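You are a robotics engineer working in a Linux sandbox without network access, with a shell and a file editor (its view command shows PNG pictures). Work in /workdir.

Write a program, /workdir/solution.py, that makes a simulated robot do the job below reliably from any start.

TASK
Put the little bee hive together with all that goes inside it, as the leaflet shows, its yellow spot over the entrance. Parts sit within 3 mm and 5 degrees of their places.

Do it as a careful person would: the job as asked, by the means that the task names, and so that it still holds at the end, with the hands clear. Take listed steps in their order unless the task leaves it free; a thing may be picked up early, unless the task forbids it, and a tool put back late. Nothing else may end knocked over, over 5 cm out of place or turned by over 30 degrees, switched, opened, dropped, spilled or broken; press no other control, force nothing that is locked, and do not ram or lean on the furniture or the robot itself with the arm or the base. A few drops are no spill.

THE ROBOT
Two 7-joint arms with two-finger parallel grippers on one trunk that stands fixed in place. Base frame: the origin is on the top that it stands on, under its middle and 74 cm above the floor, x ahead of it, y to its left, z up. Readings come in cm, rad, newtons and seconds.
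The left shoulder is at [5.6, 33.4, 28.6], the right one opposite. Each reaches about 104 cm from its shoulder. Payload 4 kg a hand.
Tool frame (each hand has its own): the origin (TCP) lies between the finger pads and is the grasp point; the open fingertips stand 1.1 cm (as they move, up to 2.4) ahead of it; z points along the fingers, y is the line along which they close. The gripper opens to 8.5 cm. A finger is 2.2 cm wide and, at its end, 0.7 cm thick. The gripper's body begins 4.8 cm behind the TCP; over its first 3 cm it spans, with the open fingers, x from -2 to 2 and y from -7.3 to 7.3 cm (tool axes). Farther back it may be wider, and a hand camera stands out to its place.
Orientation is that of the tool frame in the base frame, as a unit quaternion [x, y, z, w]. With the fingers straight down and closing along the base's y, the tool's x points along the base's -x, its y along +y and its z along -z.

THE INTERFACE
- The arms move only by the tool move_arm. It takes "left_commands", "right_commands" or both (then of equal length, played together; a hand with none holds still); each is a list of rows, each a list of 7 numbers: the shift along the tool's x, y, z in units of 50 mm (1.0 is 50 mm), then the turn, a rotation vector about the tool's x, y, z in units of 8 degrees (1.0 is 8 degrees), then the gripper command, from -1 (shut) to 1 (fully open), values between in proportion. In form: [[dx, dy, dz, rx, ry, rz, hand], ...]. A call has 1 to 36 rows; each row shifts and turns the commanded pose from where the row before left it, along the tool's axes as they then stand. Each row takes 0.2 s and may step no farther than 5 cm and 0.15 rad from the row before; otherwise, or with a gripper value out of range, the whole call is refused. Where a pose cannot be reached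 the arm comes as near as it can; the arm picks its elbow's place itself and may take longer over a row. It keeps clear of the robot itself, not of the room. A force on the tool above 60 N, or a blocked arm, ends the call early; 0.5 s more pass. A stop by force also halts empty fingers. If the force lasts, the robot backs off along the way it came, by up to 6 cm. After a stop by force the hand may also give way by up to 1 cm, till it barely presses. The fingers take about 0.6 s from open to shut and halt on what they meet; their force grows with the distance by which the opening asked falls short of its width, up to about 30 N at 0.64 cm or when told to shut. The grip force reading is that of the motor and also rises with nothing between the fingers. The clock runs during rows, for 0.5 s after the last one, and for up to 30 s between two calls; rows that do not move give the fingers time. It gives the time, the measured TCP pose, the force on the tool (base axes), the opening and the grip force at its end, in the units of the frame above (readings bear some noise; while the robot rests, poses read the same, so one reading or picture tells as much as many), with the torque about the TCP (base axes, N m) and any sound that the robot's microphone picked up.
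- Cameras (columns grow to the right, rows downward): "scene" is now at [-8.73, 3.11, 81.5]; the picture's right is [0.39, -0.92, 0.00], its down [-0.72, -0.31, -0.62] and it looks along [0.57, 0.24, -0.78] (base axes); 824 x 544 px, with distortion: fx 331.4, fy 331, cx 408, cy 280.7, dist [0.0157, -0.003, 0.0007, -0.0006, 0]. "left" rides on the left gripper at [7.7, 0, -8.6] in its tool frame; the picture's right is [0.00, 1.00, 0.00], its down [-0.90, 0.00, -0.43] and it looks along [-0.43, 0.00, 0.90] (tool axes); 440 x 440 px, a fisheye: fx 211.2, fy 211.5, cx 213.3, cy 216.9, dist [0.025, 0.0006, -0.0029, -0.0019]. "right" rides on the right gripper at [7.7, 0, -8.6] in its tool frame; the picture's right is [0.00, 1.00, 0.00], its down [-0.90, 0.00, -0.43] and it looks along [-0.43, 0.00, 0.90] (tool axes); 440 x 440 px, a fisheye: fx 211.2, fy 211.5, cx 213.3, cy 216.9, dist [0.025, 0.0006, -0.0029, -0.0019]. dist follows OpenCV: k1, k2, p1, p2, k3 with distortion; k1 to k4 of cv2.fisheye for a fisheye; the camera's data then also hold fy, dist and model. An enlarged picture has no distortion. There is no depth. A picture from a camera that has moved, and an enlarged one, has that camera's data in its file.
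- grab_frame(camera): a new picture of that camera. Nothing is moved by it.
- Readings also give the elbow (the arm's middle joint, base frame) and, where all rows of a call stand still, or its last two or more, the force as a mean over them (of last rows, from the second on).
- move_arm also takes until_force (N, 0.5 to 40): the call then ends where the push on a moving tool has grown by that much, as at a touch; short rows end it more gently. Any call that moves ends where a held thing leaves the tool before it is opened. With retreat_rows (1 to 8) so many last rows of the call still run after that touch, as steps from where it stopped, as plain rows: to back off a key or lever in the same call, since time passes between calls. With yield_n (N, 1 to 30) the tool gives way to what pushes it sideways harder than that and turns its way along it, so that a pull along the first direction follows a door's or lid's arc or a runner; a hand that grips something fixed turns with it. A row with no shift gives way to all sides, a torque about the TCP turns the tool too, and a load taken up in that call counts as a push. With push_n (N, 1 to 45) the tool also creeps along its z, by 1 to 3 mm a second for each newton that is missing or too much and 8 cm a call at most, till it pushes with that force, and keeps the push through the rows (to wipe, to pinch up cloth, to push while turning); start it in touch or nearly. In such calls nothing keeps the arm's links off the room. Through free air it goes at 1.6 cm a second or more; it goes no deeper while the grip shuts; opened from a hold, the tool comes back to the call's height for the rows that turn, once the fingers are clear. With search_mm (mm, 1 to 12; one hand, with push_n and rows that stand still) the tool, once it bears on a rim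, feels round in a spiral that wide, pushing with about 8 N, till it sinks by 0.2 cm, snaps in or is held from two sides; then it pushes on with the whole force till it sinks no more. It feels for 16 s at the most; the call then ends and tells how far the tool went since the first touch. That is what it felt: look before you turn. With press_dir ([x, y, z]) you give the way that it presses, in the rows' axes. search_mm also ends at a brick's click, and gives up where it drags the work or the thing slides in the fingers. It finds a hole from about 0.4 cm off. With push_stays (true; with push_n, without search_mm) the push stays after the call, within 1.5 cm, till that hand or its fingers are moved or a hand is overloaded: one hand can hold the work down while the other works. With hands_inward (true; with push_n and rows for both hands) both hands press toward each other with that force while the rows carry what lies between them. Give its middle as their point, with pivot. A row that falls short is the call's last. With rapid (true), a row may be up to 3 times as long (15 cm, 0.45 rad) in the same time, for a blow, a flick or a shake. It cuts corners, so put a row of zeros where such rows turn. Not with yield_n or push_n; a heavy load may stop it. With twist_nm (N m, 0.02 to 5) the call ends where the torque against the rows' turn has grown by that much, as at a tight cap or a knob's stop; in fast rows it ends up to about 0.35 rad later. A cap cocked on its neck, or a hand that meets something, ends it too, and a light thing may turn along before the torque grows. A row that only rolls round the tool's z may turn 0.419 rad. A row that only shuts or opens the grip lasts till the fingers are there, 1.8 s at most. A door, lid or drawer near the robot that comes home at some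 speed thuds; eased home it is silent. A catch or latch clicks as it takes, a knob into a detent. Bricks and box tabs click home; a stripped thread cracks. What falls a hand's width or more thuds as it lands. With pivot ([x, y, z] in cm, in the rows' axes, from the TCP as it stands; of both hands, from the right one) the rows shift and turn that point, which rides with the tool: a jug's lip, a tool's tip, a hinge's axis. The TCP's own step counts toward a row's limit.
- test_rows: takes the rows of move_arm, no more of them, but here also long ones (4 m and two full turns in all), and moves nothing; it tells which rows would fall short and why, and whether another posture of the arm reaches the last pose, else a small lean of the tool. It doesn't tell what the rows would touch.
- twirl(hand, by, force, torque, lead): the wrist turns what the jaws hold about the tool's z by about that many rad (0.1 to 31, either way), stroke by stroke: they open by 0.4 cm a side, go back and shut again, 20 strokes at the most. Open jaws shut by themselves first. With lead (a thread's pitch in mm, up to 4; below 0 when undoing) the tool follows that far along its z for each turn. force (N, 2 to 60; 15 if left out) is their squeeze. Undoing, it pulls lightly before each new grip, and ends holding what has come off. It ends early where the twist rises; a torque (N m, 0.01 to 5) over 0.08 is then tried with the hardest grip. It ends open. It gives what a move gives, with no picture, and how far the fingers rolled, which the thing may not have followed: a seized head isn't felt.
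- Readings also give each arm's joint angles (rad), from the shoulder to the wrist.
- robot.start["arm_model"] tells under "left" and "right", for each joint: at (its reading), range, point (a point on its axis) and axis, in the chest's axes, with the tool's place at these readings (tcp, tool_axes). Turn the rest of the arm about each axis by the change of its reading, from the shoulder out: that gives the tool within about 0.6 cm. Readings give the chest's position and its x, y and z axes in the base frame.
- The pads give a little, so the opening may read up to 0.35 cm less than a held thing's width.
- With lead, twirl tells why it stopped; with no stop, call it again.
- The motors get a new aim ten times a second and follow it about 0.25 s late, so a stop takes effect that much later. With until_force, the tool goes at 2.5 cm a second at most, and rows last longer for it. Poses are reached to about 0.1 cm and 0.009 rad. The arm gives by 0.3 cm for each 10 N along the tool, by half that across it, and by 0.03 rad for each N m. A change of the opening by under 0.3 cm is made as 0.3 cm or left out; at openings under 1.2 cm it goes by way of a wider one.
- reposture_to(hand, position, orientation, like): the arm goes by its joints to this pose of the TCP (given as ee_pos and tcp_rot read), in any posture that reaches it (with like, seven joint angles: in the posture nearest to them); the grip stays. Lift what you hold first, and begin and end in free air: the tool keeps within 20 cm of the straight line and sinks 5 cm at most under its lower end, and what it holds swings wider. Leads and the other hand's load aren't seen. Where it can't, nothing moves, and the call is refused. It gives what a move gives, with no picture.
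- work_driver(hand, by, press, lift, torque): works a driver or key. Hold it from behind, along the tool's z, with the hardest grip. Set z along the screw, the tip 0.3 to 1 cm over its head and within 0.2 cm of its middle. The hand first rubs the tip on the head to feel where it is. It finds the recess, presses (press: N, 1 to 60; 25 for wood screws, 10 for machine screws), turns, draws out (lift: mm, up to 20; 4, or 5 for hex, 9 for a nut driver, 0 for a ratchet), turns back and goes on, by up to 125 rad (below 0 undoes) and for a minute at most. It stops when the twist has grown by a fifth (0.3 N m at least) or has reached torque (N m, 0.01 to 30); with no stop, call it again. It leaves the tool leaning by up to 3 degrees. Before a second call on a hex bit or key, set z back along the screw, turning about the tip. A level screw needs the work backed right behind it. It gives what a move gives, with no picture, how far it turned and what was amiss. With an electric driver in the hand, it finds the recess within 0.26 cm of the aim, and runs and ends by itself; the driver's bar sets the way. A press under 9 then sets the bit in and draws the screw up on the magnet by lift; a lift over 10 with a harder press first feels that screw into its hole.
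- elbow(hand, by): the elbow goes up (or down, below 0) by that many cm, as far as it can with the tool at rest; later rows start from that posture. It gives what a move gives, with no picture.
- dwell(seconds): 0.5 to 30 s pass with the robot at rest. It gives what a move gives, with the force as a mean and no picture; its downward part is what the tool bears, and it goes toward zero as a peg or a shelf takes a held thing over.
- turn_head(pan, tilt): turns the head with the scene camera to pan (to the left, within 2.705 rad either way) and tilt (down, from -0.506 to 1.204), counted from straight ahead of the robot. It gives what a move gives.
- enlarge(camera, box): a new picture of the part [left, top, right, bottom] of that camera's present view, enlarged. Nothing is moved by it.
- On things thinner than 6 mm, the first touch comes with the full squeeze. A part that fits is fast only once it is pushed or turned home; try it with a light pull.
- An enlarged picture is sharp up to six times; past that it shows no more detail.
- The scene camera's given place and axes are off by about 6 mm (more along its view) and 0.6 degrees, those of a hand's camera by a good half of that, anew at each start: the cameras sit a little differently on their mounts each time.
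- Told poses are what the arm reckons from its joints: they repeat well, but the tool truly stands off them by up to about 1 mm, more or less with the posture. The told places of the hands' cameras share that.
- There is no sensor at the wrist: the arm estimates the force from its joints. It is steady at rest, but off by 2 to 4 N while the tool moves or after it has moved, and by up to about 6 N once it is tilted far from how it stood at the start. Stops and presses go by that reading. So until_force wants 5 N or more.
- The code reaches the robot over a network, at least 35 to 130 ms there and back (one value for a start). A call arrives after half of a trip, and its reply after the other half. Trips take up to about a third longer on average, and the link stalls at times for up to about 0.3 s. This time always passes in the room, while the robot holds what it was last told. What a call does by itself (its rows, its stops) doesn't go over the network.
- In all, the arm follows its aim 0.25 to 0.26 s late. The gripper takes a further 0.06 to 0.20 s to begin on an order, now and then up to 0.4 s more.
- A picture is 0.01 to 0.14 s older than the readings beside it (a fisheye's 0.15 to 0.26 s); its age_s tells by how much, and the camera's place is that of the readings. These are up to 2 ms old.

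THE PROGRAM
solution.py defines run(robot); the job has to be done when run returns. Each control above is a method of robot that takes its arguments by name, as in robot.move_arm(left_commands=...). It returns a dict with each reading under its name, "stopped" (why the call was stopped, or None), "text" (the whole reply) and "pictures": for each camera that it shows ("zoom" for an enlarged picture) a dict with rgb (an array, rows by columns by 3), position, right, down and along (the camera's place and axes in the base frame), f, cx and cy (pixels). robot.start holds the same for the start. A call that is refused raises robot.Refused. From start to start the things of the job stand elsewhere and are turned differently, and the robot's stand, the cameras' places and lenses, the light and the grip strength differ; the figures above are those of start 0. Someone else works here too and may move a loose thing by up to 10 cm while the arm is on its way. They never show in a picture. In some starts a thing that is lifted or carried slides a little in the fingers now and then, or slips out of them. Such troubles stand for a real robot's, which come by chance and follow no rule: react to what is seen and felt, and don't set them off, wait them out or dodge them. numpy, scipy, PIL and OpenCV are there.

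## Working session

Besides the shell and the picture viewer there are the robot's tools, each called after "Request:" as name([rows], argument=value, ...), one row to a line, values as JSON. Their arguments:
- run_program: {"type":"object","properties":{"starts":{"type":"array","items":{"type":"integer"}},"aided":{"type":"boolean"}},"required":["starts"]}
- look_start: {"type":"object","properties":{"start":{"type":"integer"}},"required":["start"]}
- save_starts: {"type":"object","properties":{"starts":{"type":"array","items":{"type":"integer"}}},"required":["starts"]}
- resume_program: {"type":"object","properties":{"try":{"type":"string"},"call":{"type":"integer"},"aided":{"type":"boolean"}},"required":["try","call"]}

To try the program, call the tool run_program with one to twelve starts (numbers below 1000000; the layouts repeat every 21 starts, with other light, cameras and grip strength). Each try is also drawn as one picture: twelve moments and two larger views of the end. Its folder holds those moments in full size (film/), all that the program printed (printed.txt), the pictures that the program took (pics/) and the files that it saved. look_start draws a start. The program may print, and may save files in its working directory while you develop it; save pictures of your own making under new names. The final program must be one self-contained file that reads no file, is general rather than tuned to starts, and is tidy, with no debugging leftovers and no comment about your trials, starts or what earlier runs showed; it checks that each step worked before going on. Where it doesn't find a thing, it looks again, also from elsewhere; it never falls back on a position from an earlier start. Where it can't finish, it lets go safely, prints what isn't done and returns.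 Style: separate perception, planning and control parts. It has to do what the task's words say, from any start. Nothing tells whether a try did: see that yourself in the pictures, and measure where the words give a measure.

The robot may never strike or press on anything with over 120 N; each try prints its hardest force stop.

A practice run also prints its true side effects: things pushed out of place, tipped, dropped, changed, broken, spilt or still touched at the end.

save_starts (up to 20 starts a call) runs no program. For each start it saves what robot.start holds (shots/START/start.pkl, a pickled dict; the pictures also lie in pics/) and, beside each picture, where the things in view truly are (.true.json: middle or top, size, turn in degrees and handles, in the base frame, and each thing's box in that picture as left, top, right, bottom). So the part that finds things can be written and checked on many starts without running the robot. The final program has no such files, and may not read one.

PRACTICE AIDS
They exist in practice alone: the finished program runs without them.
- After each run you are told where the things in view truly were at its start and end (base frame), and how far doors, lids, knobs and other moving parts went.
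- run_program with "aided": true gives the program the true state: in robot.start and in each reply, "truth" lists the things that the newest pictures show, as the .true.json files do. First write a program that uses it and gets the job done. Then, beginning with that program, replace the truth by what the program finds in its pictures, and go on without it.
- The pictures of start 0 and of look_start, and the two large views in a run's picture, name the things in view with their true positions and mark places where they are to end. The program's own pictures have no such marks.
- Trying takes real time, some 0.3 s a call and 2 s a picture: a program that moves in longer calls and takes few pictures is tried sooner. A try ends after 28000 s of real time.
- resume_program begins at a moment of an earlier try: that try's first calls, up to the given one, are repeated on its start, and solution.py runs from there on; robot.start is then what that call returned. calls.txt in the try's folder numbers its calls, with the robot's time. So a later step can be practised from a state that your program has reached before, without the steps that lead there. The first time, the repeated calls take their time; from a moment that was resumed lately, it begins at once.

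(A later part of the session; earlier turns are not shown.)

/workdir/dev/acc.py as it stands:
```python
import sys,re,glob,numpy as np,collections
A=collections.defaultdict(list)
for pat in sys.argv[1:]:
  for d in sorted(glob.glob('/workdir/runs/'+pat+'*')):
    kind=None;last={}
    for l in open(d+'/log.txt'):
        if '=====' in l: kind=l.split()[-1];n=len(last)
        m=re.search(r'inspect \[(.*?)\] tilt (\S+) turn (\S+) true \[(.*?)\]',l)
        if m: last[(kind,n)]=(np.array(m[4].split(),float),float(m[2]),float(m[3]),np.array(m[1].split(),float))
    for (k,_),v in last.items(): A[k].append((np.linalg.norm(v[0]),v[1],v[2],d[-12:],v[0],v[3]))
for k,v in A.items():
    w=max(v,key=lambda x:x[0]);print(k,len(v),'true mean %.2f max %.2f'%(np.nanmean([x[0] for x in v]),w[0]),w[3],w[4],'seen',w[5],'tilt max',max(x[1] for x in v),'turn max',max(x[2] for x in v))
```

```bash
cd /workdir; awk '$1>524 && $1<700' runs/029_start2000/log.txt | grep -v ' > ' | cut -c1-215; awk '$1>870 && $1<890' runs/029_start2006/log.txt | grep -v ' > ' | cut -c1-215; python3 dev/acc.py 029; for d in runs/028_start?? runs/029*; do awk -v d=$d '/===== /{k=$3} k=="fondant" && / plan /{p=$0} k=="fondant" && /held miss/{h=$0} k=="fondant" && /inspect|unseated/{sub(/.*(inspect|unseated fondant)/,"");sub(/.*held miss/,"",h);sub(/true.*/,"",h);sub(/.*\] \[/,"[",p);print substr(d,6), $0, "| held",h, p}' $d/log.txt; done | cut -c1-200
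```

```text
 525.0 !! INJECT frame 1 at [63.64, -16.56, 17.85]
 525.0 !! Setback go the part slipped out
 546.0   #57 recover True frame [ 65.67 -19.06   6.53] [41.  40.8 11.1] moved [-0.7  -1.48  0.54] ev 0.82 [0.79, 0.84, 0.8, 0.83]  true [65.8, -19.1, 6.6] y85.0 t57 err [-0.13  0.04 -0.07] cpu 26.6
 546.0 !! found frame [ 65.67 -19.06   6.53] [41.  40.8 11.1] rr [-0.13  0.04 -0.07]
 546.0  plan right [51.92  8.91  4.3 ] [20. -0. -0.] [-0. -0. -0.] w 1.4 open 1.75
 578.3   #58 refresh cpu 0.1 [0.83 0.89 0.73 0.89 0.91 0.68 0.73 0.68 0.83 0.67 0.82 0.61 0.94 0.72 0.84 0.92]
 578.3   #59 confirm True frame [ 66.36 -22.63   5.94] [20.4 -0.2 -0.1] moved [ 0.   -0.01  0.11] ev 0.88 [0.91, 0.94, 0.75, 0.91]  true [66.5, -22.6, 5.9] y90.0 t20 err [-0.14 -0.03  0.04] cpu 1.4
 584.2    feel True [-0.05 -0.07  0.03] F [-0.2  1.2  1.3]
 584.2   #60 confirm True frame [ 66.36 -22.62   5.92] [20.4 -0.2  0.1] moved [ 0.01  0.01 -0.02] ev 0.92 [0.91, 0.92]  true [66.5, -22.6, 5.9] y90.0 t20 err [-0.14 -0.02  0.02] cpu 0.7
 586.2  grasped 1.4 20.4 F [-0.2  1.4  1.6]
 587.6    feel True [0.03 0.06 0.  ] F [ 0.5  1.7 -1.4]
 594.4   #61 measure True frame [52.08  9.02 20.81] [ 0.4  0.6 -0. ] moved [ 0.03  0.04 -0.11] ev 0.85 [0.88, 0.85, 0.85] hive 0.78 true [52.2, 9.0, 20.8] y90.0 t1 err [-0.12  0.02  0.01] cpu 1.7
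 594.4    held miss [ 0.19  0.07 11.46] tilt 0.7 turn 0.0 true [ 0.21  0.1  11.45]
 598.1    feel True [ 0.04 -0.01  0.01] F [-1.3  2.5  0.7]
 598.1   #62 measure True frame [51.96  8.91 19.36] [-0.1  0.  -0.1] moved [-0.02  0.01 -0.01] ev 0.86 [0.88, 0.86, 0.86] hive 0.78 true [52.0, 8.9, 19.3] y90.0 t0 err [-0.04  0.01  0.06] cpu 1.7
 598.1    held miss [ 0.03 -0.01 10.01] tilt 0.1 turn 0.0 true [ 0.01 -0.    9.95]
 598.1    settle [ 0.03 -0.01  0.  ] 0.002
 598.1  align True
 602.7    feel True [-0.12 -0.04 -0.05] F [ 0.1  1.6 -0.1]
 607.9    feel True [ 0.02 -0.01 -0.02] F [-0.4  2.9 -1.4]
 607.9  slide True
 609.1    feel True [-0.   -0.01  0.02] F [ 0.3  3.1 -1.1]
 609.1   #63 measure True frame [52.    8.95  9.76] [ 0.2 -0.3 -0.1] moved [ 0.06  0.02 -0.01] ev 0.85 [0.81, 0.93, 0.82] hive 0.80 true [52.1, 8.9, 9.8] y90.0 t0 err [-0.1   0.05 -0.04] cpu 1.7
 609.1    held miss [0.04 0.02 0.41] tilt 0.3 turn 0.1 true [ 0.11 -0.    0.45]
 609.1    settle [0.04 0.01 0.02] 0.002
 609.1  centre True
 609.1  lower True
 614.1   #64 measure True frame [52.    8.94  9.35] [ 0.2 -0.1 -0.1] moved [0.06 0.02 0.  ] ev 0.83 [0.73, 0.93, 0.81] hive 0.80 true [52.1, 8.9, 9.4] y90.0 t0 err [-0.1   0.04 -0.05] cpu 1.6
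 614.1  inspect [0.05 0.02 0.  ] tilt 0.2 turn 0.1 true [ 0.11 -0.    0.05]
 614.1 ===== frame
 614.1  plan right [51.93  6.2   4.3 ] [42. 10. -1.] [ -0. -32.  -0.] w 1.4 open 3.4
 621.3   #65 refresh cpu 0.2 [0.8  0.77 0.75 0.8  0.86 0.66 0.74 0.82 0.73 0.34 0.73 0.61 0.89 0.59 0.8  0.82]
 621.3   #66 confirm False frame [ 65.67 -19.06   6.53] [41.  40.8 11.1] moved [0. 0. 0.] ev 0.33 [0.15, 0.52, 0.12, 0.42]  true [67.7, -20.0, 3.9] y44.0 t93 err [-2.03  0.94  2.63] cpu 3.2
 621.3 !! Setback pick the part is not where it was
 644.6   #67 recover True frame [ 67.49 -20.     4.  ] [-63.4  88.2 -90.2] moved [ 1.82 -0.94 -2.52] ev 0.82 [0.87, 0.88, 0.67, 0.86]  true [67.7, -20.0, 3.9] y44.0 t93 err [-0.21 -0.    0.1 ] cpu 14.9
 644.6 !! found frame [ 67.49 -20.     4.  ] [-63.4  88.2 -90.2] rr [-0.21 -0.    0.1 ]
 644.6  plan right [ 45.92 -13.36  20.85] [ -5.   6. -25.] [ 34. -19.  59.] w 0.53 open 2.5300000000000002 TAKER [ 50.63 -14.47  25.35] [-44.  27. -30.] [-0. -0. -0.]
 663.8   #68 refresh cpu 0.2 [0.83 0.9  0.76 0.88 0.89 0.69 0.77 0.82 0.79 0.73 0.8  0.59 0.94 0.73 0.81 0.94]
 663.8   #69 confirm True frame [ 67.51 -20.01   4.01] [-63.3  88.1 -90.4] moved [ 0.02 -0.01  0.  ] ev 0.80 [0.78, 0.89, 0.65, 0.87]  true [67.7, -20.0, 3.9] y44.0 t93 err [-0.19 -0.01  0.11] cpu 1.5
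 669.4    feel True [0.   0.01 0.11] F [-1.1  0.9 -0.5]
 669.4   #70 confirm True frame [ 67.46 -19.99   4.03] [-63.3  87.9 -90.5] moved [-0.05  0.02  0.02] ev 0.82 [0.77, 0.86]  true [67.7, -20.0, 3.9] y44.0 t93 err [-0.24  0.01  0.13] cpu 0.9
 671.8  grasped 0.6 19.6 F [-1.2  1.  -0.4]
 672.9    stop: stopped in row 3 (right hand): the held thing left the tool; the commanded pose is now the [[0.0, 1.4, -2.3]]
 672.9 !! Setback feel_towards the part slipped out
 684.1   #71 recover True frame [ 67.55 -19.88   4.  ] [-63.2  88.3 -90.4] moved [ 0.07  0.16 -0.14] ev 0.82 [0.87, 0.87, 0.67, 0.87]  true [67.7, -19.9, 3.9] y44.0 t93 err [-0.15  0.02  0.1 ] cpu 15.1
 684.1 !! found frame [ 67.55 -19.88   4.  ] [-63.2  88.3 -90.4] rr [-0.15  0.02  0.1 ]
 684.1  plan right [ 48.99 -13.12  20.16] [ -5.   6. 155.] [ 48.  14. -73.] w 0.53 open 2.5300000000000002 TAKER [ 53.08 -11.35  25.03] [-39. -12.  16.] [-0. -0. -0.]
 870.9    feel True [-0.   -0.01 -0.05] F [-2.1 -0.3 -2. ]
 870.9   #88 measure True fondant [51.96 24.03 18.51] [0.5 0.  0.1] moved [-0.01  0.02 -0.03] ev 0.94 [0.87, 0.96, 0.93] hive 0.82 true [51.9, 24.1, 18.5] y90.0 t0 err [ 0.06 -0.07  0.01] cpu 2.2
 870.9    held miss [-0.01 -0.    7.86] tilt 0.4 turn 0.1 true [-0.1  0.   7.8]
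 876.2    settle [ 0.04 -0.08 -0.03] 0.008
 876.2  align True
 878.4    feel True [0.02 0.04 0.03] F [-2.3  0.5 -0.6]
 881.5    feel True [-0.03 -0.02  0.01] F [-2.   1.  -1.3]
 881.5  slide True
 882.7    feel True [ 0.07  0.01 -0.07] F [-2.3  1.2 -1.8]
 882.7   #89 measure True fondant [52.04 24.01 12.26] [ 0.2  0.3 -0.2] moved [-0.01 -0.01  0.07] ev 0.82 [0.78, 0.92, 0.8] hive 0.82 true [52.0, 24.1, 12.2] y90.0 t0 err [ 0.04 -0.09  0.06] cpu 1.9
 882.7    held miss [ 0.08 -0.01  1.6 ] tilt 0.3 turn 0.2 true [-0.   0.   1.5]
 885.8    settle [-0.04 -0.03  0.11] 0.003
 885.8  centre True
 885.8  lower True
 888.6   #90 measure True fondant [52.11 23.81 10.67] [-4.1 -0.4  0.1] moved [ 0.13 -0.21  0.01] ev 0.76 [0.66, 0.88, 0.87] hive 0.80 true [52.1, 24.1, 10.7] y90.0 t0 err [ 0.01 -0.29 -0.03] cpu 1.9
 888.6 !! unseated fondant [0.07 0.06 0.  ] tilt 4.2 turn 0.1
 888.6 !! no plan
 888.6 ===== crown
 888.6  plan left [52.07 17.96 13.5 ] [ -0.  -0. -90.] [  0.  -0. -90.] w 0.6 open 2.6
block 8 true mean 0.10 max 0.16 29_start2002 [-0.15 -0.05 -0.03] seen [-0.07  0.   -0.01] tilt max 2.4 turn max 0.6
body 8 true mean 0.09 max 0.12 29_start2001 [-0.06 -0.1  -0.04] seen [-0.04 -0.07 -0.03] tilt max 0.1 turn max 0.4
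excluder 7 true mean 0.07 max 0.11 29_start2007 [0.02 0.1  0.05] seen [-0.01  0.05 -0.04] tilt max 1.3 turn max 0.9
frame 29 true mean 0.08 max 0.14 29_start2006 [0.08 0.1  0.05] seen [ 0.06  0.04 -0.05] tilt max 3.0 turn max 0.6
feeder 8 true mean 0.08 max 0.14 29_start2003 [ 0.13 -0.    0.05] seen [-0.03  0.01 -0.  ] tilt max 0.4 turn max 0.6
fondant 6 true mean 0.08 max 0.20 29_start2002 [0.2 0.  0. ] seen [-0.17  0.05  0.04] tilt max 3.2 turn max 2.0
crown 8 true mean 0.10 max 0.16 29_start2003 [0.11 0.1  0.05] seen [-0.01  0.05 -0.04] tilt max 0.2 turn max 0.4
cork 10 true mean 0.11 max 0.61 29_start2001 [0.03 0.1  0.6 ] seen [-0.02 -0.04 -0.02] tilt max 0.6 turn max 0.0
plug 8 true mean 0.10 max 0.11 29_start2002 [-0.09  0.05 -0.05] seen [-0.07  0.03  0.01] tilt max 1.2 turn max 0.0
roof 5 true mean 0.11 max 0.11 29_start2000 [-0.1  -0.   -0.05] seen [ 0.02  0.05 -0.07] tilt max 0.2 turn max 0.3
028_start38  [-0.05 -0.23  0.04] tilt 1.0 turn 0.3 true [-0.   0.2  0. ] | held  [ 0.06 -0.01  1.58] tilt 0.1 turn 0.0  [  0. -15.   1.] w 3.2 open 5.2
028_start39  [0.08 0.2  0.04] tilt 0.6 turn 0.1 true [0.1 0.2 0. ] | held  [0.02 0.03 1.55] tilt 0.4 turn 0.3  [ 0. -8.  0.] w 3.2 open 5.2
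028_start40  [ 0.17 -0.18  0.03] tilt 2.5 turn 0.2 true [-0.1  0.1  0. ] | held  [ 0.02 -0.04  1.67] tilt 0.3 turn 0.4  [  0. -23.   0.] w 3.2 open 5.2
028_start42  [-0.05  0.01  0.02] tilt 2.1 turn 0.6 true [-0.1  0.   0. ] | held  [-0.06  0.08  1.51] tilt 0.2 turn 0.4  [  0. -23.   0.] w 3.2 open 5.2
028_start43  [ 0.09 -0.23  0.01] tilt 0.8 turn 0.3 true [ 0.1 -0.2  0. ] | held  [-0.01  0.07  1.65] tilt 0.2 turn 0.1  [  0. -23.   1.] w 3.2 open 5.2
028_start44  [-0.01 -0.13  0.04] tilt 0.4 turn 0.6 true [0.  0.1 0. ] | held  [-0.12 -0.03  1.53] tilt 0.5 turn 0.2  [ 0. -8.  0.] w 3.2 open 5.2
028_start45  [-0.11  0.17  0.06] tilt 1.6 turn 0.6 true [ 0.1 -0.1  0. ] | held  [ 0.   -0.02  1.59] tilt 0.3 turn 0.1  [-0. -8. -0.] w 3.2 open 5.2
028_start46  [-0.03 -0.05  0.03] tilt 0.6 turn 0.4 true [0. 0. 0.] | held  [-0.01 -0.02  1.46] tilt 0.6 turn 0.1  [-0. -8. -1.] w 3.2 open 5.2
029_start2000  [0.1  0.01 0.02] tilt 0.2 turn 1.0 true [ 0.  0. -0.] | held  [ 0.03 -0.01  1.64] tilt 0.5 turn 0.0  [  0. -15.   0.] w 3.2 open 5.2
029_start2001  [-0.05  0.11  0.06] tilt 3.2 turn 2.0 true [0. 0. 0.] | held  [0.01 0.08 1.67] tilt 1.7 turn 0.2  [  0. -23.   0.] w 3.2 open 5.2
029_start2002  [-0.17  0.05  0.04] tilt 1.5 turn 1.0 true [0.2 0.  0. ] | held  [-0.04 -0.05  1.56] tilt 0.3 turn 0.3  [-0. -8. -0.] w 3.2 open 5.2
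029_start2003  [-0.01 -0.08 -0.02] tilt 4.3 turn 1.0 | held  [-0.    0.04  1.59] tilt 0.4 turn 0.5  [  0. -23.   0.] w 3.2 open 5.2
029_start2004  [0.01 0.01 0.03] tilt 1.0 turn 1.4 true [0.1 0.  0. ] | held  [ 0.03 -0.03  1.58] tilt 0.2 turn 0.2  [  0. -15.   0.] w 3.2 open 5.2
029_start2005  [-0.06  0.02  0.02] tilt 1.3 turn 0.1 true [0.1 0.  0. ] | held  [0.03 0.02 1.59] tilt 0.3 turn 0.4  [  0. -15.  -0.] w 3.2 open 5.2
029_start2006  [0.07 0.06 0.  ] tilt 4.2 turn 0.1 | held  [ 0.08 -0.01  1.6 ] tilt 0.3 turn 0.2  [  0. -23.   0.] w 3.2 open 5.2
029_start2007  [ 0.04 -0.05 -0.  ] tilt 3.1 turn 0.5 true [0.1 0.  0. ] | held  [0.03 0.09 1.4 ] tilt 0.5 turn 0.2  [  0. -15.   1.] w 3.2 open 5.2
```

```bash
cd /workdir && ls && wc -l src/* && cat src/h_job.py
```

```text
dev
pics
runs
shots
solution.py
src
start0
   247 src/a_geometry.py
   129 src/b_kit.py
    85 src/c_robot.py
    60 src/d_view.py
   667 src/e_percept.py
   465 src/f_planning.py
   120 src/g_control.py
   423 src/h_job.py
  2196 total


# ======================================================================== the job

WORK_AREA = np.array([(39, -40, 0), (83, 64, 8)], float)  # the part of the table that both arms serve
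ATTEMPTS, SPARE_ROUNDS = 14, 6
GUARD = 8.0  # N
GATE = 0.8  # a part over its entry, for the last look before it goes in
NUDGES = 0.08 * np.array([0 * X, -X, X, 0 * X, -Y, Y])  # off the seat, for one try after another
SWINGS = (0, 0.014, -0.014, 0.026, -0.026)  # of a part whose foot has caught in its guides


class Job:
    def __init__(self, robot):
        self.rig, self.scene = Rig(robot), Scene()
        self.planner = Planner(self.scene)
        self.hand = "left"  # the one at work
        self.held = None  # the plan of the part that is in a hand
        self.home = None  # the tool's pose where it took that part up
        self.least_width = 0.0  # of the fingers while the part is between them
        self.rolls = cycle((0, 1.3, -1.3, 0.6, 1.9, -0.6))  # of the hand for one look after another
        self.doubts = []

    # -------------------------------------------------------------------- looking

    def look(self, camera, points=None):
        rig = self.rig
        solids = [solid for hand in HANDS for solid in hand_solids(rig.tool(hand), rig.width(hand), hand != camera)]
        limbs = np.concatenate([np.linspace(rig.reading[f"{hand}_elbow"], joint, 10) for hand in HANDS
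                                for joint in (shoulder(hand), wrist_of(rig.tool(hand)))])
        return View(rig.picture(camera, points), self.scene.mounts[camera], solids, limbs)

    def look_at_seat(self, plan):
        """Views of a part and its seat from the hand at work, the idle hand and the head."""
        near = np.concatenate([plan.thing.corners, transform(plan.seat(plan.entry), plan.thing.shape.corners)])
        return [self.look(self.hand, box_round(near, 2)),
                self.look(other_hand(self.hand), box_round(np.concatenate([near, plan.base.corners]), 0.5)),
                self.look("scene", box_round(np.concatenate([near, self.scene.hive[0].corners]), 0.5))]

    def clear_view(self):
        """Brings both arms up and aside, elbows high, and turns the head to the table."""
        rig = self.rig
        rig.move({hand: [shifted(rig.tool(hand), Z * (36 - rig.tool(hand)[2, 3])),
                         pose((48, 36 * side, 36), rig.tool(hand)[:3, :3])] for hand, side in HANDS.items()})
        for hand in HANDS:
            rig.park(hand)
        rig.face(WORK_AREA.mean(0))

    def survey(self):
        """Finds the whole kit: the large parts with the head, then all of it from above."""
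        rig, scene = self.rig, self.scene
        area, views = WORK_AREA[:, :2], []
        for aside, height in ((21, 22), (13, 27), (29, 25)):
            head = self.look("scene", box_round(WORK_AREA))
            scene.discover([head], LANDMARKS, area)
            middle = np.mean(bounds(scene.corners) if len(scene.things) > 2 else WORK_AREA, 0)
            hands = []
            for roll in (0, 1.4, -1.4) if aside > 20 else (0, 1.4):
                rig.move({hand: [station(middle + Y * aside * side, roll * side, height)]
                          for hand, side in HANDS.items()}, rest=3)
                hands += [self.look(hand) for hand in HANDS]
            scene.discover(hands, LANDMARKS, area)
            scene.calibrate(head, hands)
            views = [*views[:7], head, *hands]
            scene.discover(views, KIT, area)
            if not scene.missing(KIT):
                scene.refine(views)
                scene.hive = [scene.one("floor")]
                return
        raise Impasse("not found: " + ", ".join(scene.missing(KIT)))

    def search(self, thing, seat):
        """Finds a part that is not where it should be: round its last place first, then all over the board."""
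        scene, last = self.scene, thing.middle
        thing.settled = False
        patches = transform(scene.one("board").pose, np.outer((-33, -11, 11, 33), Y))
        views = []
        for point, reach in ((last, 13), (last, 17), *((patch, 21) for patch in patches[length(patches - last).argsort()])):
            aside = point[1] - scene.hive[0].middle[1]
            self.take_turn(self.hand if aside * HANDS[self.hand] > -12 else other_hand(self.hand))
            area = scene.area(point, reach)
            region = box_round(np.c_[area, (0, 12)])
            views = views[:2] if point is last else []
            for _ in range(2):
                self.travel(self.hand, self.planner.lookout(self.hand, point, next(self.rolls)), FULL_OPENING)
                views.append(self.look(self.hand, region))
            views += [self.look(other_hand(self.hand), region), self.look("scene", region)]
            if scene.hive_evidence(views) < SURE:
                scene.trace_hive(views)
            if scene.recover(views, thing, area, [thing.pose, seat()]):
                return
        raise Impasse(f"the {thing.kind} is nowhere to be seen")

    # -------------------------------------------------------------------- moving

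    def check(self, stopped):
        """Notes where the held part has got to, and whether it is still held."""
        plan = self.held
        if plan and plan.hand == self.hand:
            plan.thing.pose = self.rig.tool(plan.hand) @ inverse(plan.grip.tool)
        if plan and (self.rig.width(plan.hand) < self.least_width or "left the tool" in (stopped or "")):
            self.held, plan.thing.gripped = None, False
            self.scene.let_fall(plan.thing)
            raise Setback("the part slipped out")

    def go(self, waypoints, speed, hand=None, rest=2):
        stopped = self.rig.move({hand or self.hand: waypoints}, speed, rest=rest)
        self.check(stopped)
        if stopped:
            raise Setback(stopped)

    def feel_towards(self, goal, speed, guard=GUARD):
        """Moves until the hand or its load meets something. True if it got to the goal."""
        rig = self.rig
        before, last_stop = rig.force(self.hand), None
        for _ in range(3):
            stopped = rig.move({self.hand: [goal]}, speed, guard)
            self.check(stopped)
            if not stopped or length(rig.force(self.hand) - before) > 0.7 * guard \
                    or last_stop is not None and rig.offset(self.hand, last_stop) < 0.4:
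                break
            last_stop = rig.tool(self.hand)
        return not stopped

    def rise(self, height, speed=GENTLE):
        self.go([shifted(self.rig.tool(self.hand), Z * height)], speed, rest=0)

    def way_to(self, hand, goal, load, room, rise=0.0):
        rig, other = self.rig, other_hand(hand)
        carried = self.held.thing if self.held and self.held.hand == hand else None
        way = route(hand, rig.tool(hand), goal, load,
                    self.planner.obstacles(carried) + hand_solids(rig.tool(other), rig.width(other)), room, rise)
        if way is None:
            raise Setback("there is no way for the hand")
        return way

    def travel(self, hand, goal, opening):
        """Takes an empty hand to a pose, over everything in between."""
        rig, load = self.rig, lambda tool: hand_solids(tool, opening)
        if rig.wound_up(hand):
            self.go(self.way_to(hand, parked(hand), load, EMPTY_ROOM), CARRYING, hand)
            rig.park(hand)
        if rig.offset(hand, goal) > 1 or abs(rig.opening[hand] - opening) > 0.3:
            way = self.way_to(hand, goal, load, EMPTY_ROOM)
            rig.opening[hand] = opening
            self.go(way, FAST, hand, rest=3)

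    def take_turn(self, hand):
        """Gives the work to one hand; the other goes to watch."""
        self.hand = hand
        self.travel(other_hand(hand), self.planner.post(other_hand(hand)), FULL_OPENING)

    def carry(self, goal):
        """Lifts the held part free, all the way with care where it is in the hive, and takes it to a pose."""
        part, top = self.held.thing, max(thing.corners[:, 2].max() for thing in self.scene.hive)
        height = max(2.0, (top + 0.5 - part.corners[:, 2].min()) * self.scene.on_hive(part))
        if not self.feel_towards(shifted(self.rig.tool(self.hand), Z * height), GENTLE, 2 * GUARD):
            raise Setback("the part is stuck")
        rise = max(LIFT - height, 0) if self.home is not None else 0
        self.go(self.way_to(self.hand, goal, self.held.load, LOADED_ROOM, rise), CARRYING)
        if self.rig.offset(self.hand, goal) > 2:
            raise Setback("the arm falls short")

    # -------------------------------------------------------------------- taking

    def pick(self, plan):
        """Takes a part up. False if it turned out to lie elsewhere and needs a new plan."""
        scene, thing, planned = self.scene, plan.thing, plan.grasp
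        self.take_turn(plan.hand)
        self.travel(self.hand, plan.drawn_back(planned), plan.opening)
        views = [self.look(self.hand, box_round(thing.corners, 3)), self.look("scene", box_round(scene.corners))]
        if not thing.settled or tilt_of(thing.pose) > 0.1:
            views += [self.look(camera, box_round(thing.corners, 5)) for camera in (other_hand(self.hand), "scene")]
        scene.refresh(views)
        if not scene.confirm(views, thing):
            raise Setback("the part is not where it was")
        if length(plan.grasp[:3, 3] - planned[:3, 3]) > 1 or angle_between(plan.grasp, planned) > 0.15:
            return False
        self.grasp(plan)
        self.home = self.rig.tool(self.hand)
        return True

    def grasp(self, plan):
        """Brings the fingers round a part from just off it, sees that it is between them, and shuts them."""
        rig, thing = self.rig, plan.thing
        self.go([plan.drawn_back(plan.grasp)], 1.5 * GENTLE, rest=0)
        if rig.offset(self.hand, plan.drawn_back(plan.grasp)) > 1:
            raise Setback("the arm falls short")
        self.feel_towards(plan.grasp, GENTLE / 2)
        views = [self.look(self.hand, box_round(thing.corners, 2)), self.look("scene", box_round(thing.corners, 4))]
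        if not self.scene.confirm(views, thing) or rig.offset(self.hand, plan.grasp) > 0.9:
            raise Setback("the part is not between the fingers")
        self.squeeze(plan.grip.width, HANDLING[thing.kind].soft)
        self.held, thing.settled, thing.gripped = plan, False, True

    def squeeze(self, width, soft):
        """Shuts the fingers on a part; on a soft one by small steps, and only until it is held."""
        rig = self.rig
        for opening in np.arange(width + 0.31, width - 0.7, -0.31) if soft else (0,):
            rig.jaws(self.hand, opening)
            if rig.width(self.hand) < width and rig.reading[f"{self.hand}_grasp_force"] > 3.5:
                break
        if not max(width - 0.38, 0.12) < rig.width(self.hand) < width + 0.3:
            raise Setback("the fingers did not close on the part")
        self.least_width = 0.7 * opening + 0.3 * rig.width(self.hand)

    def hand_over(self, step, giver):
        """Holds a part out and takes it with the other hand. Returns that hand's plan."""
        rig, thing, planned = self.rig, giver.thing, giver.taker
        self.carry(giver.tool())
        self.hand, tool = planned.hand, rig.tool(giver.hand)
        try:
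            self.travel(self.hand, planned.drawn_back(planned.grasp, STAGE), planned.opening)
            self.measure(giver, [self.look(camera, box_round(thing.corners, 3)) for camera in (*HANDS, "scene")])
            taker = next((plan for plan in self.planner.takers(step, giver, tool) if within_reach(plan.hand, plan.grasp)
                          and angle_between(plan.grasp, rig.tool(self.hand)) < 0.45), None)
            if taker is None:
                raise Setback("the part cannot be taken over as it is held")
            rig.opening[self.hand] = taker.opening
            self.grasp(taker)
        except Setback:
            self.back_off(STAGE)
            self.take_turn(giver.hand)
            raise
        self.home = None
        self.let_go(giver, STAGE)
        self.take_turn(taker.hand)
        return taker

    def let_go(self, plan, room=HOVER):
        if self.held is plan:
            self.held, plan.thing.gripped = None, False
        self.rig.jaws(plan.hand, plan.released)
        self.go([plan.drawn_back(self.rig.tool(plan.hand), each) for each in sorted({HOVER, room})], 1.5 * GENTLE, plan.hand)

    def back_off(self, distance):
        """Opens the empty hand and draws it back along its fingers."""
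        rig = self.rig
        rig.jaws(self.hand, max(rig.opening[self.hand], rig.width(self.hand) + 0.6, 1.6))
        rig.move({self.hand: [rig.tool(self.hand) @ pose(-distance * Z)]}, 1.5 * GENTLE)

    def put_back(self):
        """Sets the held part down where it was taken up, or else at a free spot."""
        self.put_down(self.planner.resting_place(self.held) if self.home is None else self.home)

    def put_down(self, goal):
        if self.rig.offset(self.hand, goal) > 2.5:
            self.carry(shifted(goal, Z * LIFT))
        self.feel_towards(shifted(goal, -0.1 * Z), GENTLE / 2)
        self.let_go(self.held)

    def shove(self, thing):
        """Pushes a part that no grip can get at to where there is more room, if that can be done."""
        if found := self.planner.shove(thing):
            hand, (above, start, end, away) = found
            self.take_turn(hand)
            self.travel(hand, above, 0)
            if self.feel_towards(start, GENTLE / 2):
                self.feel_towards(end, GENTLE / 2)
            self.go([shifted(self.rig.tool(hand), (away - end)[:3, 3])], GENTLE)

    # -------------------------------------------------------------------- fitting

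    def measure(self, plan, views=None):
        """Sees how the part sits in the fingers and where the hive stands."""
        tool, before = self.rig.tool(plan.hand), plan.thing.pose
        if not self.scene.measure(views or self.look_at_seat(plan), plan.thing, tool):
            plan.thing.pose = before
            raise Setback("the held part or the hive cannot be made out")
        plan.grip = replace(plan.grip, tool=inverse(plan.thing.pose) @ tool)

    def settle(self, goal, point):
        stopped = self.rig.settle(self.hand, goal, point)
        self.check(stopped)
        return not stopped

    def align(self, plan):
        """Brings the part upright to the gate, right over its entry. False if it can't."""
        gate = plan.entry + GATE
        for _ in range(4):
            if not self.feel_towards(plan.tool(gate), GENTLE / 2):
                return False
            self.measure(plan)
            miss = plan.thing.corners - transform(plan.seat(gate), plan.thing.shape.corners)
            if length(miss * (1, 1, 0.5)).max() < 0.3:
                return self.settle(plan.tool(gate), plan.seat(gate)[:3, 3])
        return False

    def sink(self, goal, speed):
        """Lowers the part to a pose. False if it catches on the way."""
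        return self.feel_towards(goal, speed) and self.rig.tool(self.hand)[2, 3] < goal[2, 3] + 0.3

    def slide(self, plan, height):
        """Lets the part down in its guides; where its foot catches, swings that a little to either side."""
        goal = plan.tool(height)
        if self.sink(goal, GENTLE / 2):
            return True
        for swing in np.diff(SWINGS):
            self.rise(1.0)
            tool = self.rig.tool(self.hand)
            self.go([turned(tool, swing * plan.seat()[:3, 1], tool[:3, 3])], GENTLE)
            tool = self.rig.tool(self.hand)
            if self.sink(shifted(tool, Z * (goal - tool)[2, 3]), CREEPING):
                return True
        return False

    def centre(self, plan, height):
        """Lowers the part in its guides and brings its top right over the seat. False if it doesn't hang there."""
        tool, top = plan.tool(height), plan.thing.shape.top
        if not self.feel_towards(tool, GENTLE / 2):
            return False
        self.measure(plan)
        point = transform(tool @ inverse(plan.grip.tool), top)
        miss = (transform(plan.seat(), top) - point) * (1, 1, 0)
        return seated(plan.thing, plan.seat(height), slack=2.5) and self.settle(shifted(tool, miss), point + miss)

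    def touch_down(self, goal, press=0.0):
        """Sets the part down on its place, pushes it home if it needs that, and eases off."""
        before = self.rig.force(self.hand)
        self.feel_towards(shifted(goal, -Z * (0.1 + 0.04 * press)), CREEPING, max(press, GUARD))
        push = (self.rig.force(self.hand) - before)[2]
        if push > 5:
            self.rise(0.03 * (push - 2), CREEPING)

    def lower(self, plan):
        """Lets the part down from the gate. True if it may be let go where it then is."""
        drop = self.planner.drop(plan)
        if drop is None:
            raise Setback("the part sits badly in the fingers")
        if plan.entry < drop + 3 or self.sink(plan.tool(plan.entry - 0.5), CREEPING) and self.slide(plan, drop + 0.8):
            if drop == 0 or plan.press:
                self.touch_down(plan.tool(), plan.press)
            elif self.centre(plan, drop):
                return True
        self.measure(plan)
        return seated(plan.thing, plan.seat())

    def insert(self, plan):
        """Takes the held part to the hive, lets it into its seat and sees how it sits there."""
        self.carry(plan.tool(plan.entry + APPROACH))
        self.measure(plan)
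        place = plan.place
        for nudge in NUDGES:
            plan.place = shifted(place, nudge)
            if self.align(plan) and self.lower(plan):
                break
            self.rise(max(plan.seat(plan.entry + GATE + 0.5)[2, 3] - plan.thing.pose[2, 3], 0.5))
        else:
            raise Setback("the part does not go in")
        self.let_go(plan)
        plan.thing.pose = plan.seat()
        if not self.scene.measure(self.look_at_seat(plan), plan.thing):
            raise Setback("the part is not at its seat")

    def carry_out(self, step, plan):
        if not self.pick(plan):
            return
        if plan.taker:
            self.insert(self.hand_over(step, plan))
        elif plan.entry:
            self.insert(plan)
        else:
            self.put_down(plan.tool())

    def build_in(self, step):
        """Brings the next part to its seat, whatever happens on the way. Gives way if an earlier one comes out."""
        self.planner.tried = []
        thing, seat = self.planner.parts_for(step)[0], lambda: self.planner.seat(step)
        lost = seated(thing, seat())  # it was in, and has not been seen since it came out
        for _ in range(ATTEMPTS):
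            try:
                if lost:
                    self.put_back() if self.held else self.back_off(3)
                    self.search(thing, seat)
                elif plan := self.planner.plan(step):
                    thing = plan.thing
                    self.carry_out(step, plan)
                elif seated(thing, seat(), slack=2):
                    break
                else:
                    self.shove(thing)
                    self.search(thing, seat)
                lost = False
            except Setback:
                lost = True
            if not lost and seated(thing, seat()):
                break
            if self.planner.steps_left()[0] is not step:
                return
        if self.held or not seated(thing, seat(), slack=2):
            raise Impasse(f"the {step.kind} could not be brought to its seat")
        if not seated(thing, seat(), slack=1.15):
            self.doubts.append(step.kind)
        self.scene.take_in(thing, seat())

    def stand_back(self):
        """Leaves both hands empty and clear of the hive."""
        if self.held:
            with suppress(Setback):
                self.put_back()
        if self.held:
            self.feel_towards(shifted(self.rig.tool(self.hand), -Z * self.held.thing.corners[:, 2].min()), GENTLE)
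            self.let_go(self.held)
        for hand in HANDS if self.scene.hive else ():
            self.travel(hand, self.planner.post(hand), FULL_OPENING)


def run(robot):
    job = Job(robot)
    try:
        job.clear_view()
        job.survey()
        for _ in range(len(STEPS) + SPARE_ROUNDS):
            if left := job.planner.steps_left():
                job.build_in(left[0])
    except (Impasse, Setback, robot.Refused) as reason:
        print(f"Stopped: {reason}.")
    try:
        job.stand_back()
    except (Setback, robot.Refused) as reason:
        print(f"The hands could not go back to their posts: {reason}.")
    undone = job.doubts + [step.kind for step in job.planner.steps_left()]
    print(f"Not in place: {', '.join(undone)}." if undone else "The hive is together.")
```

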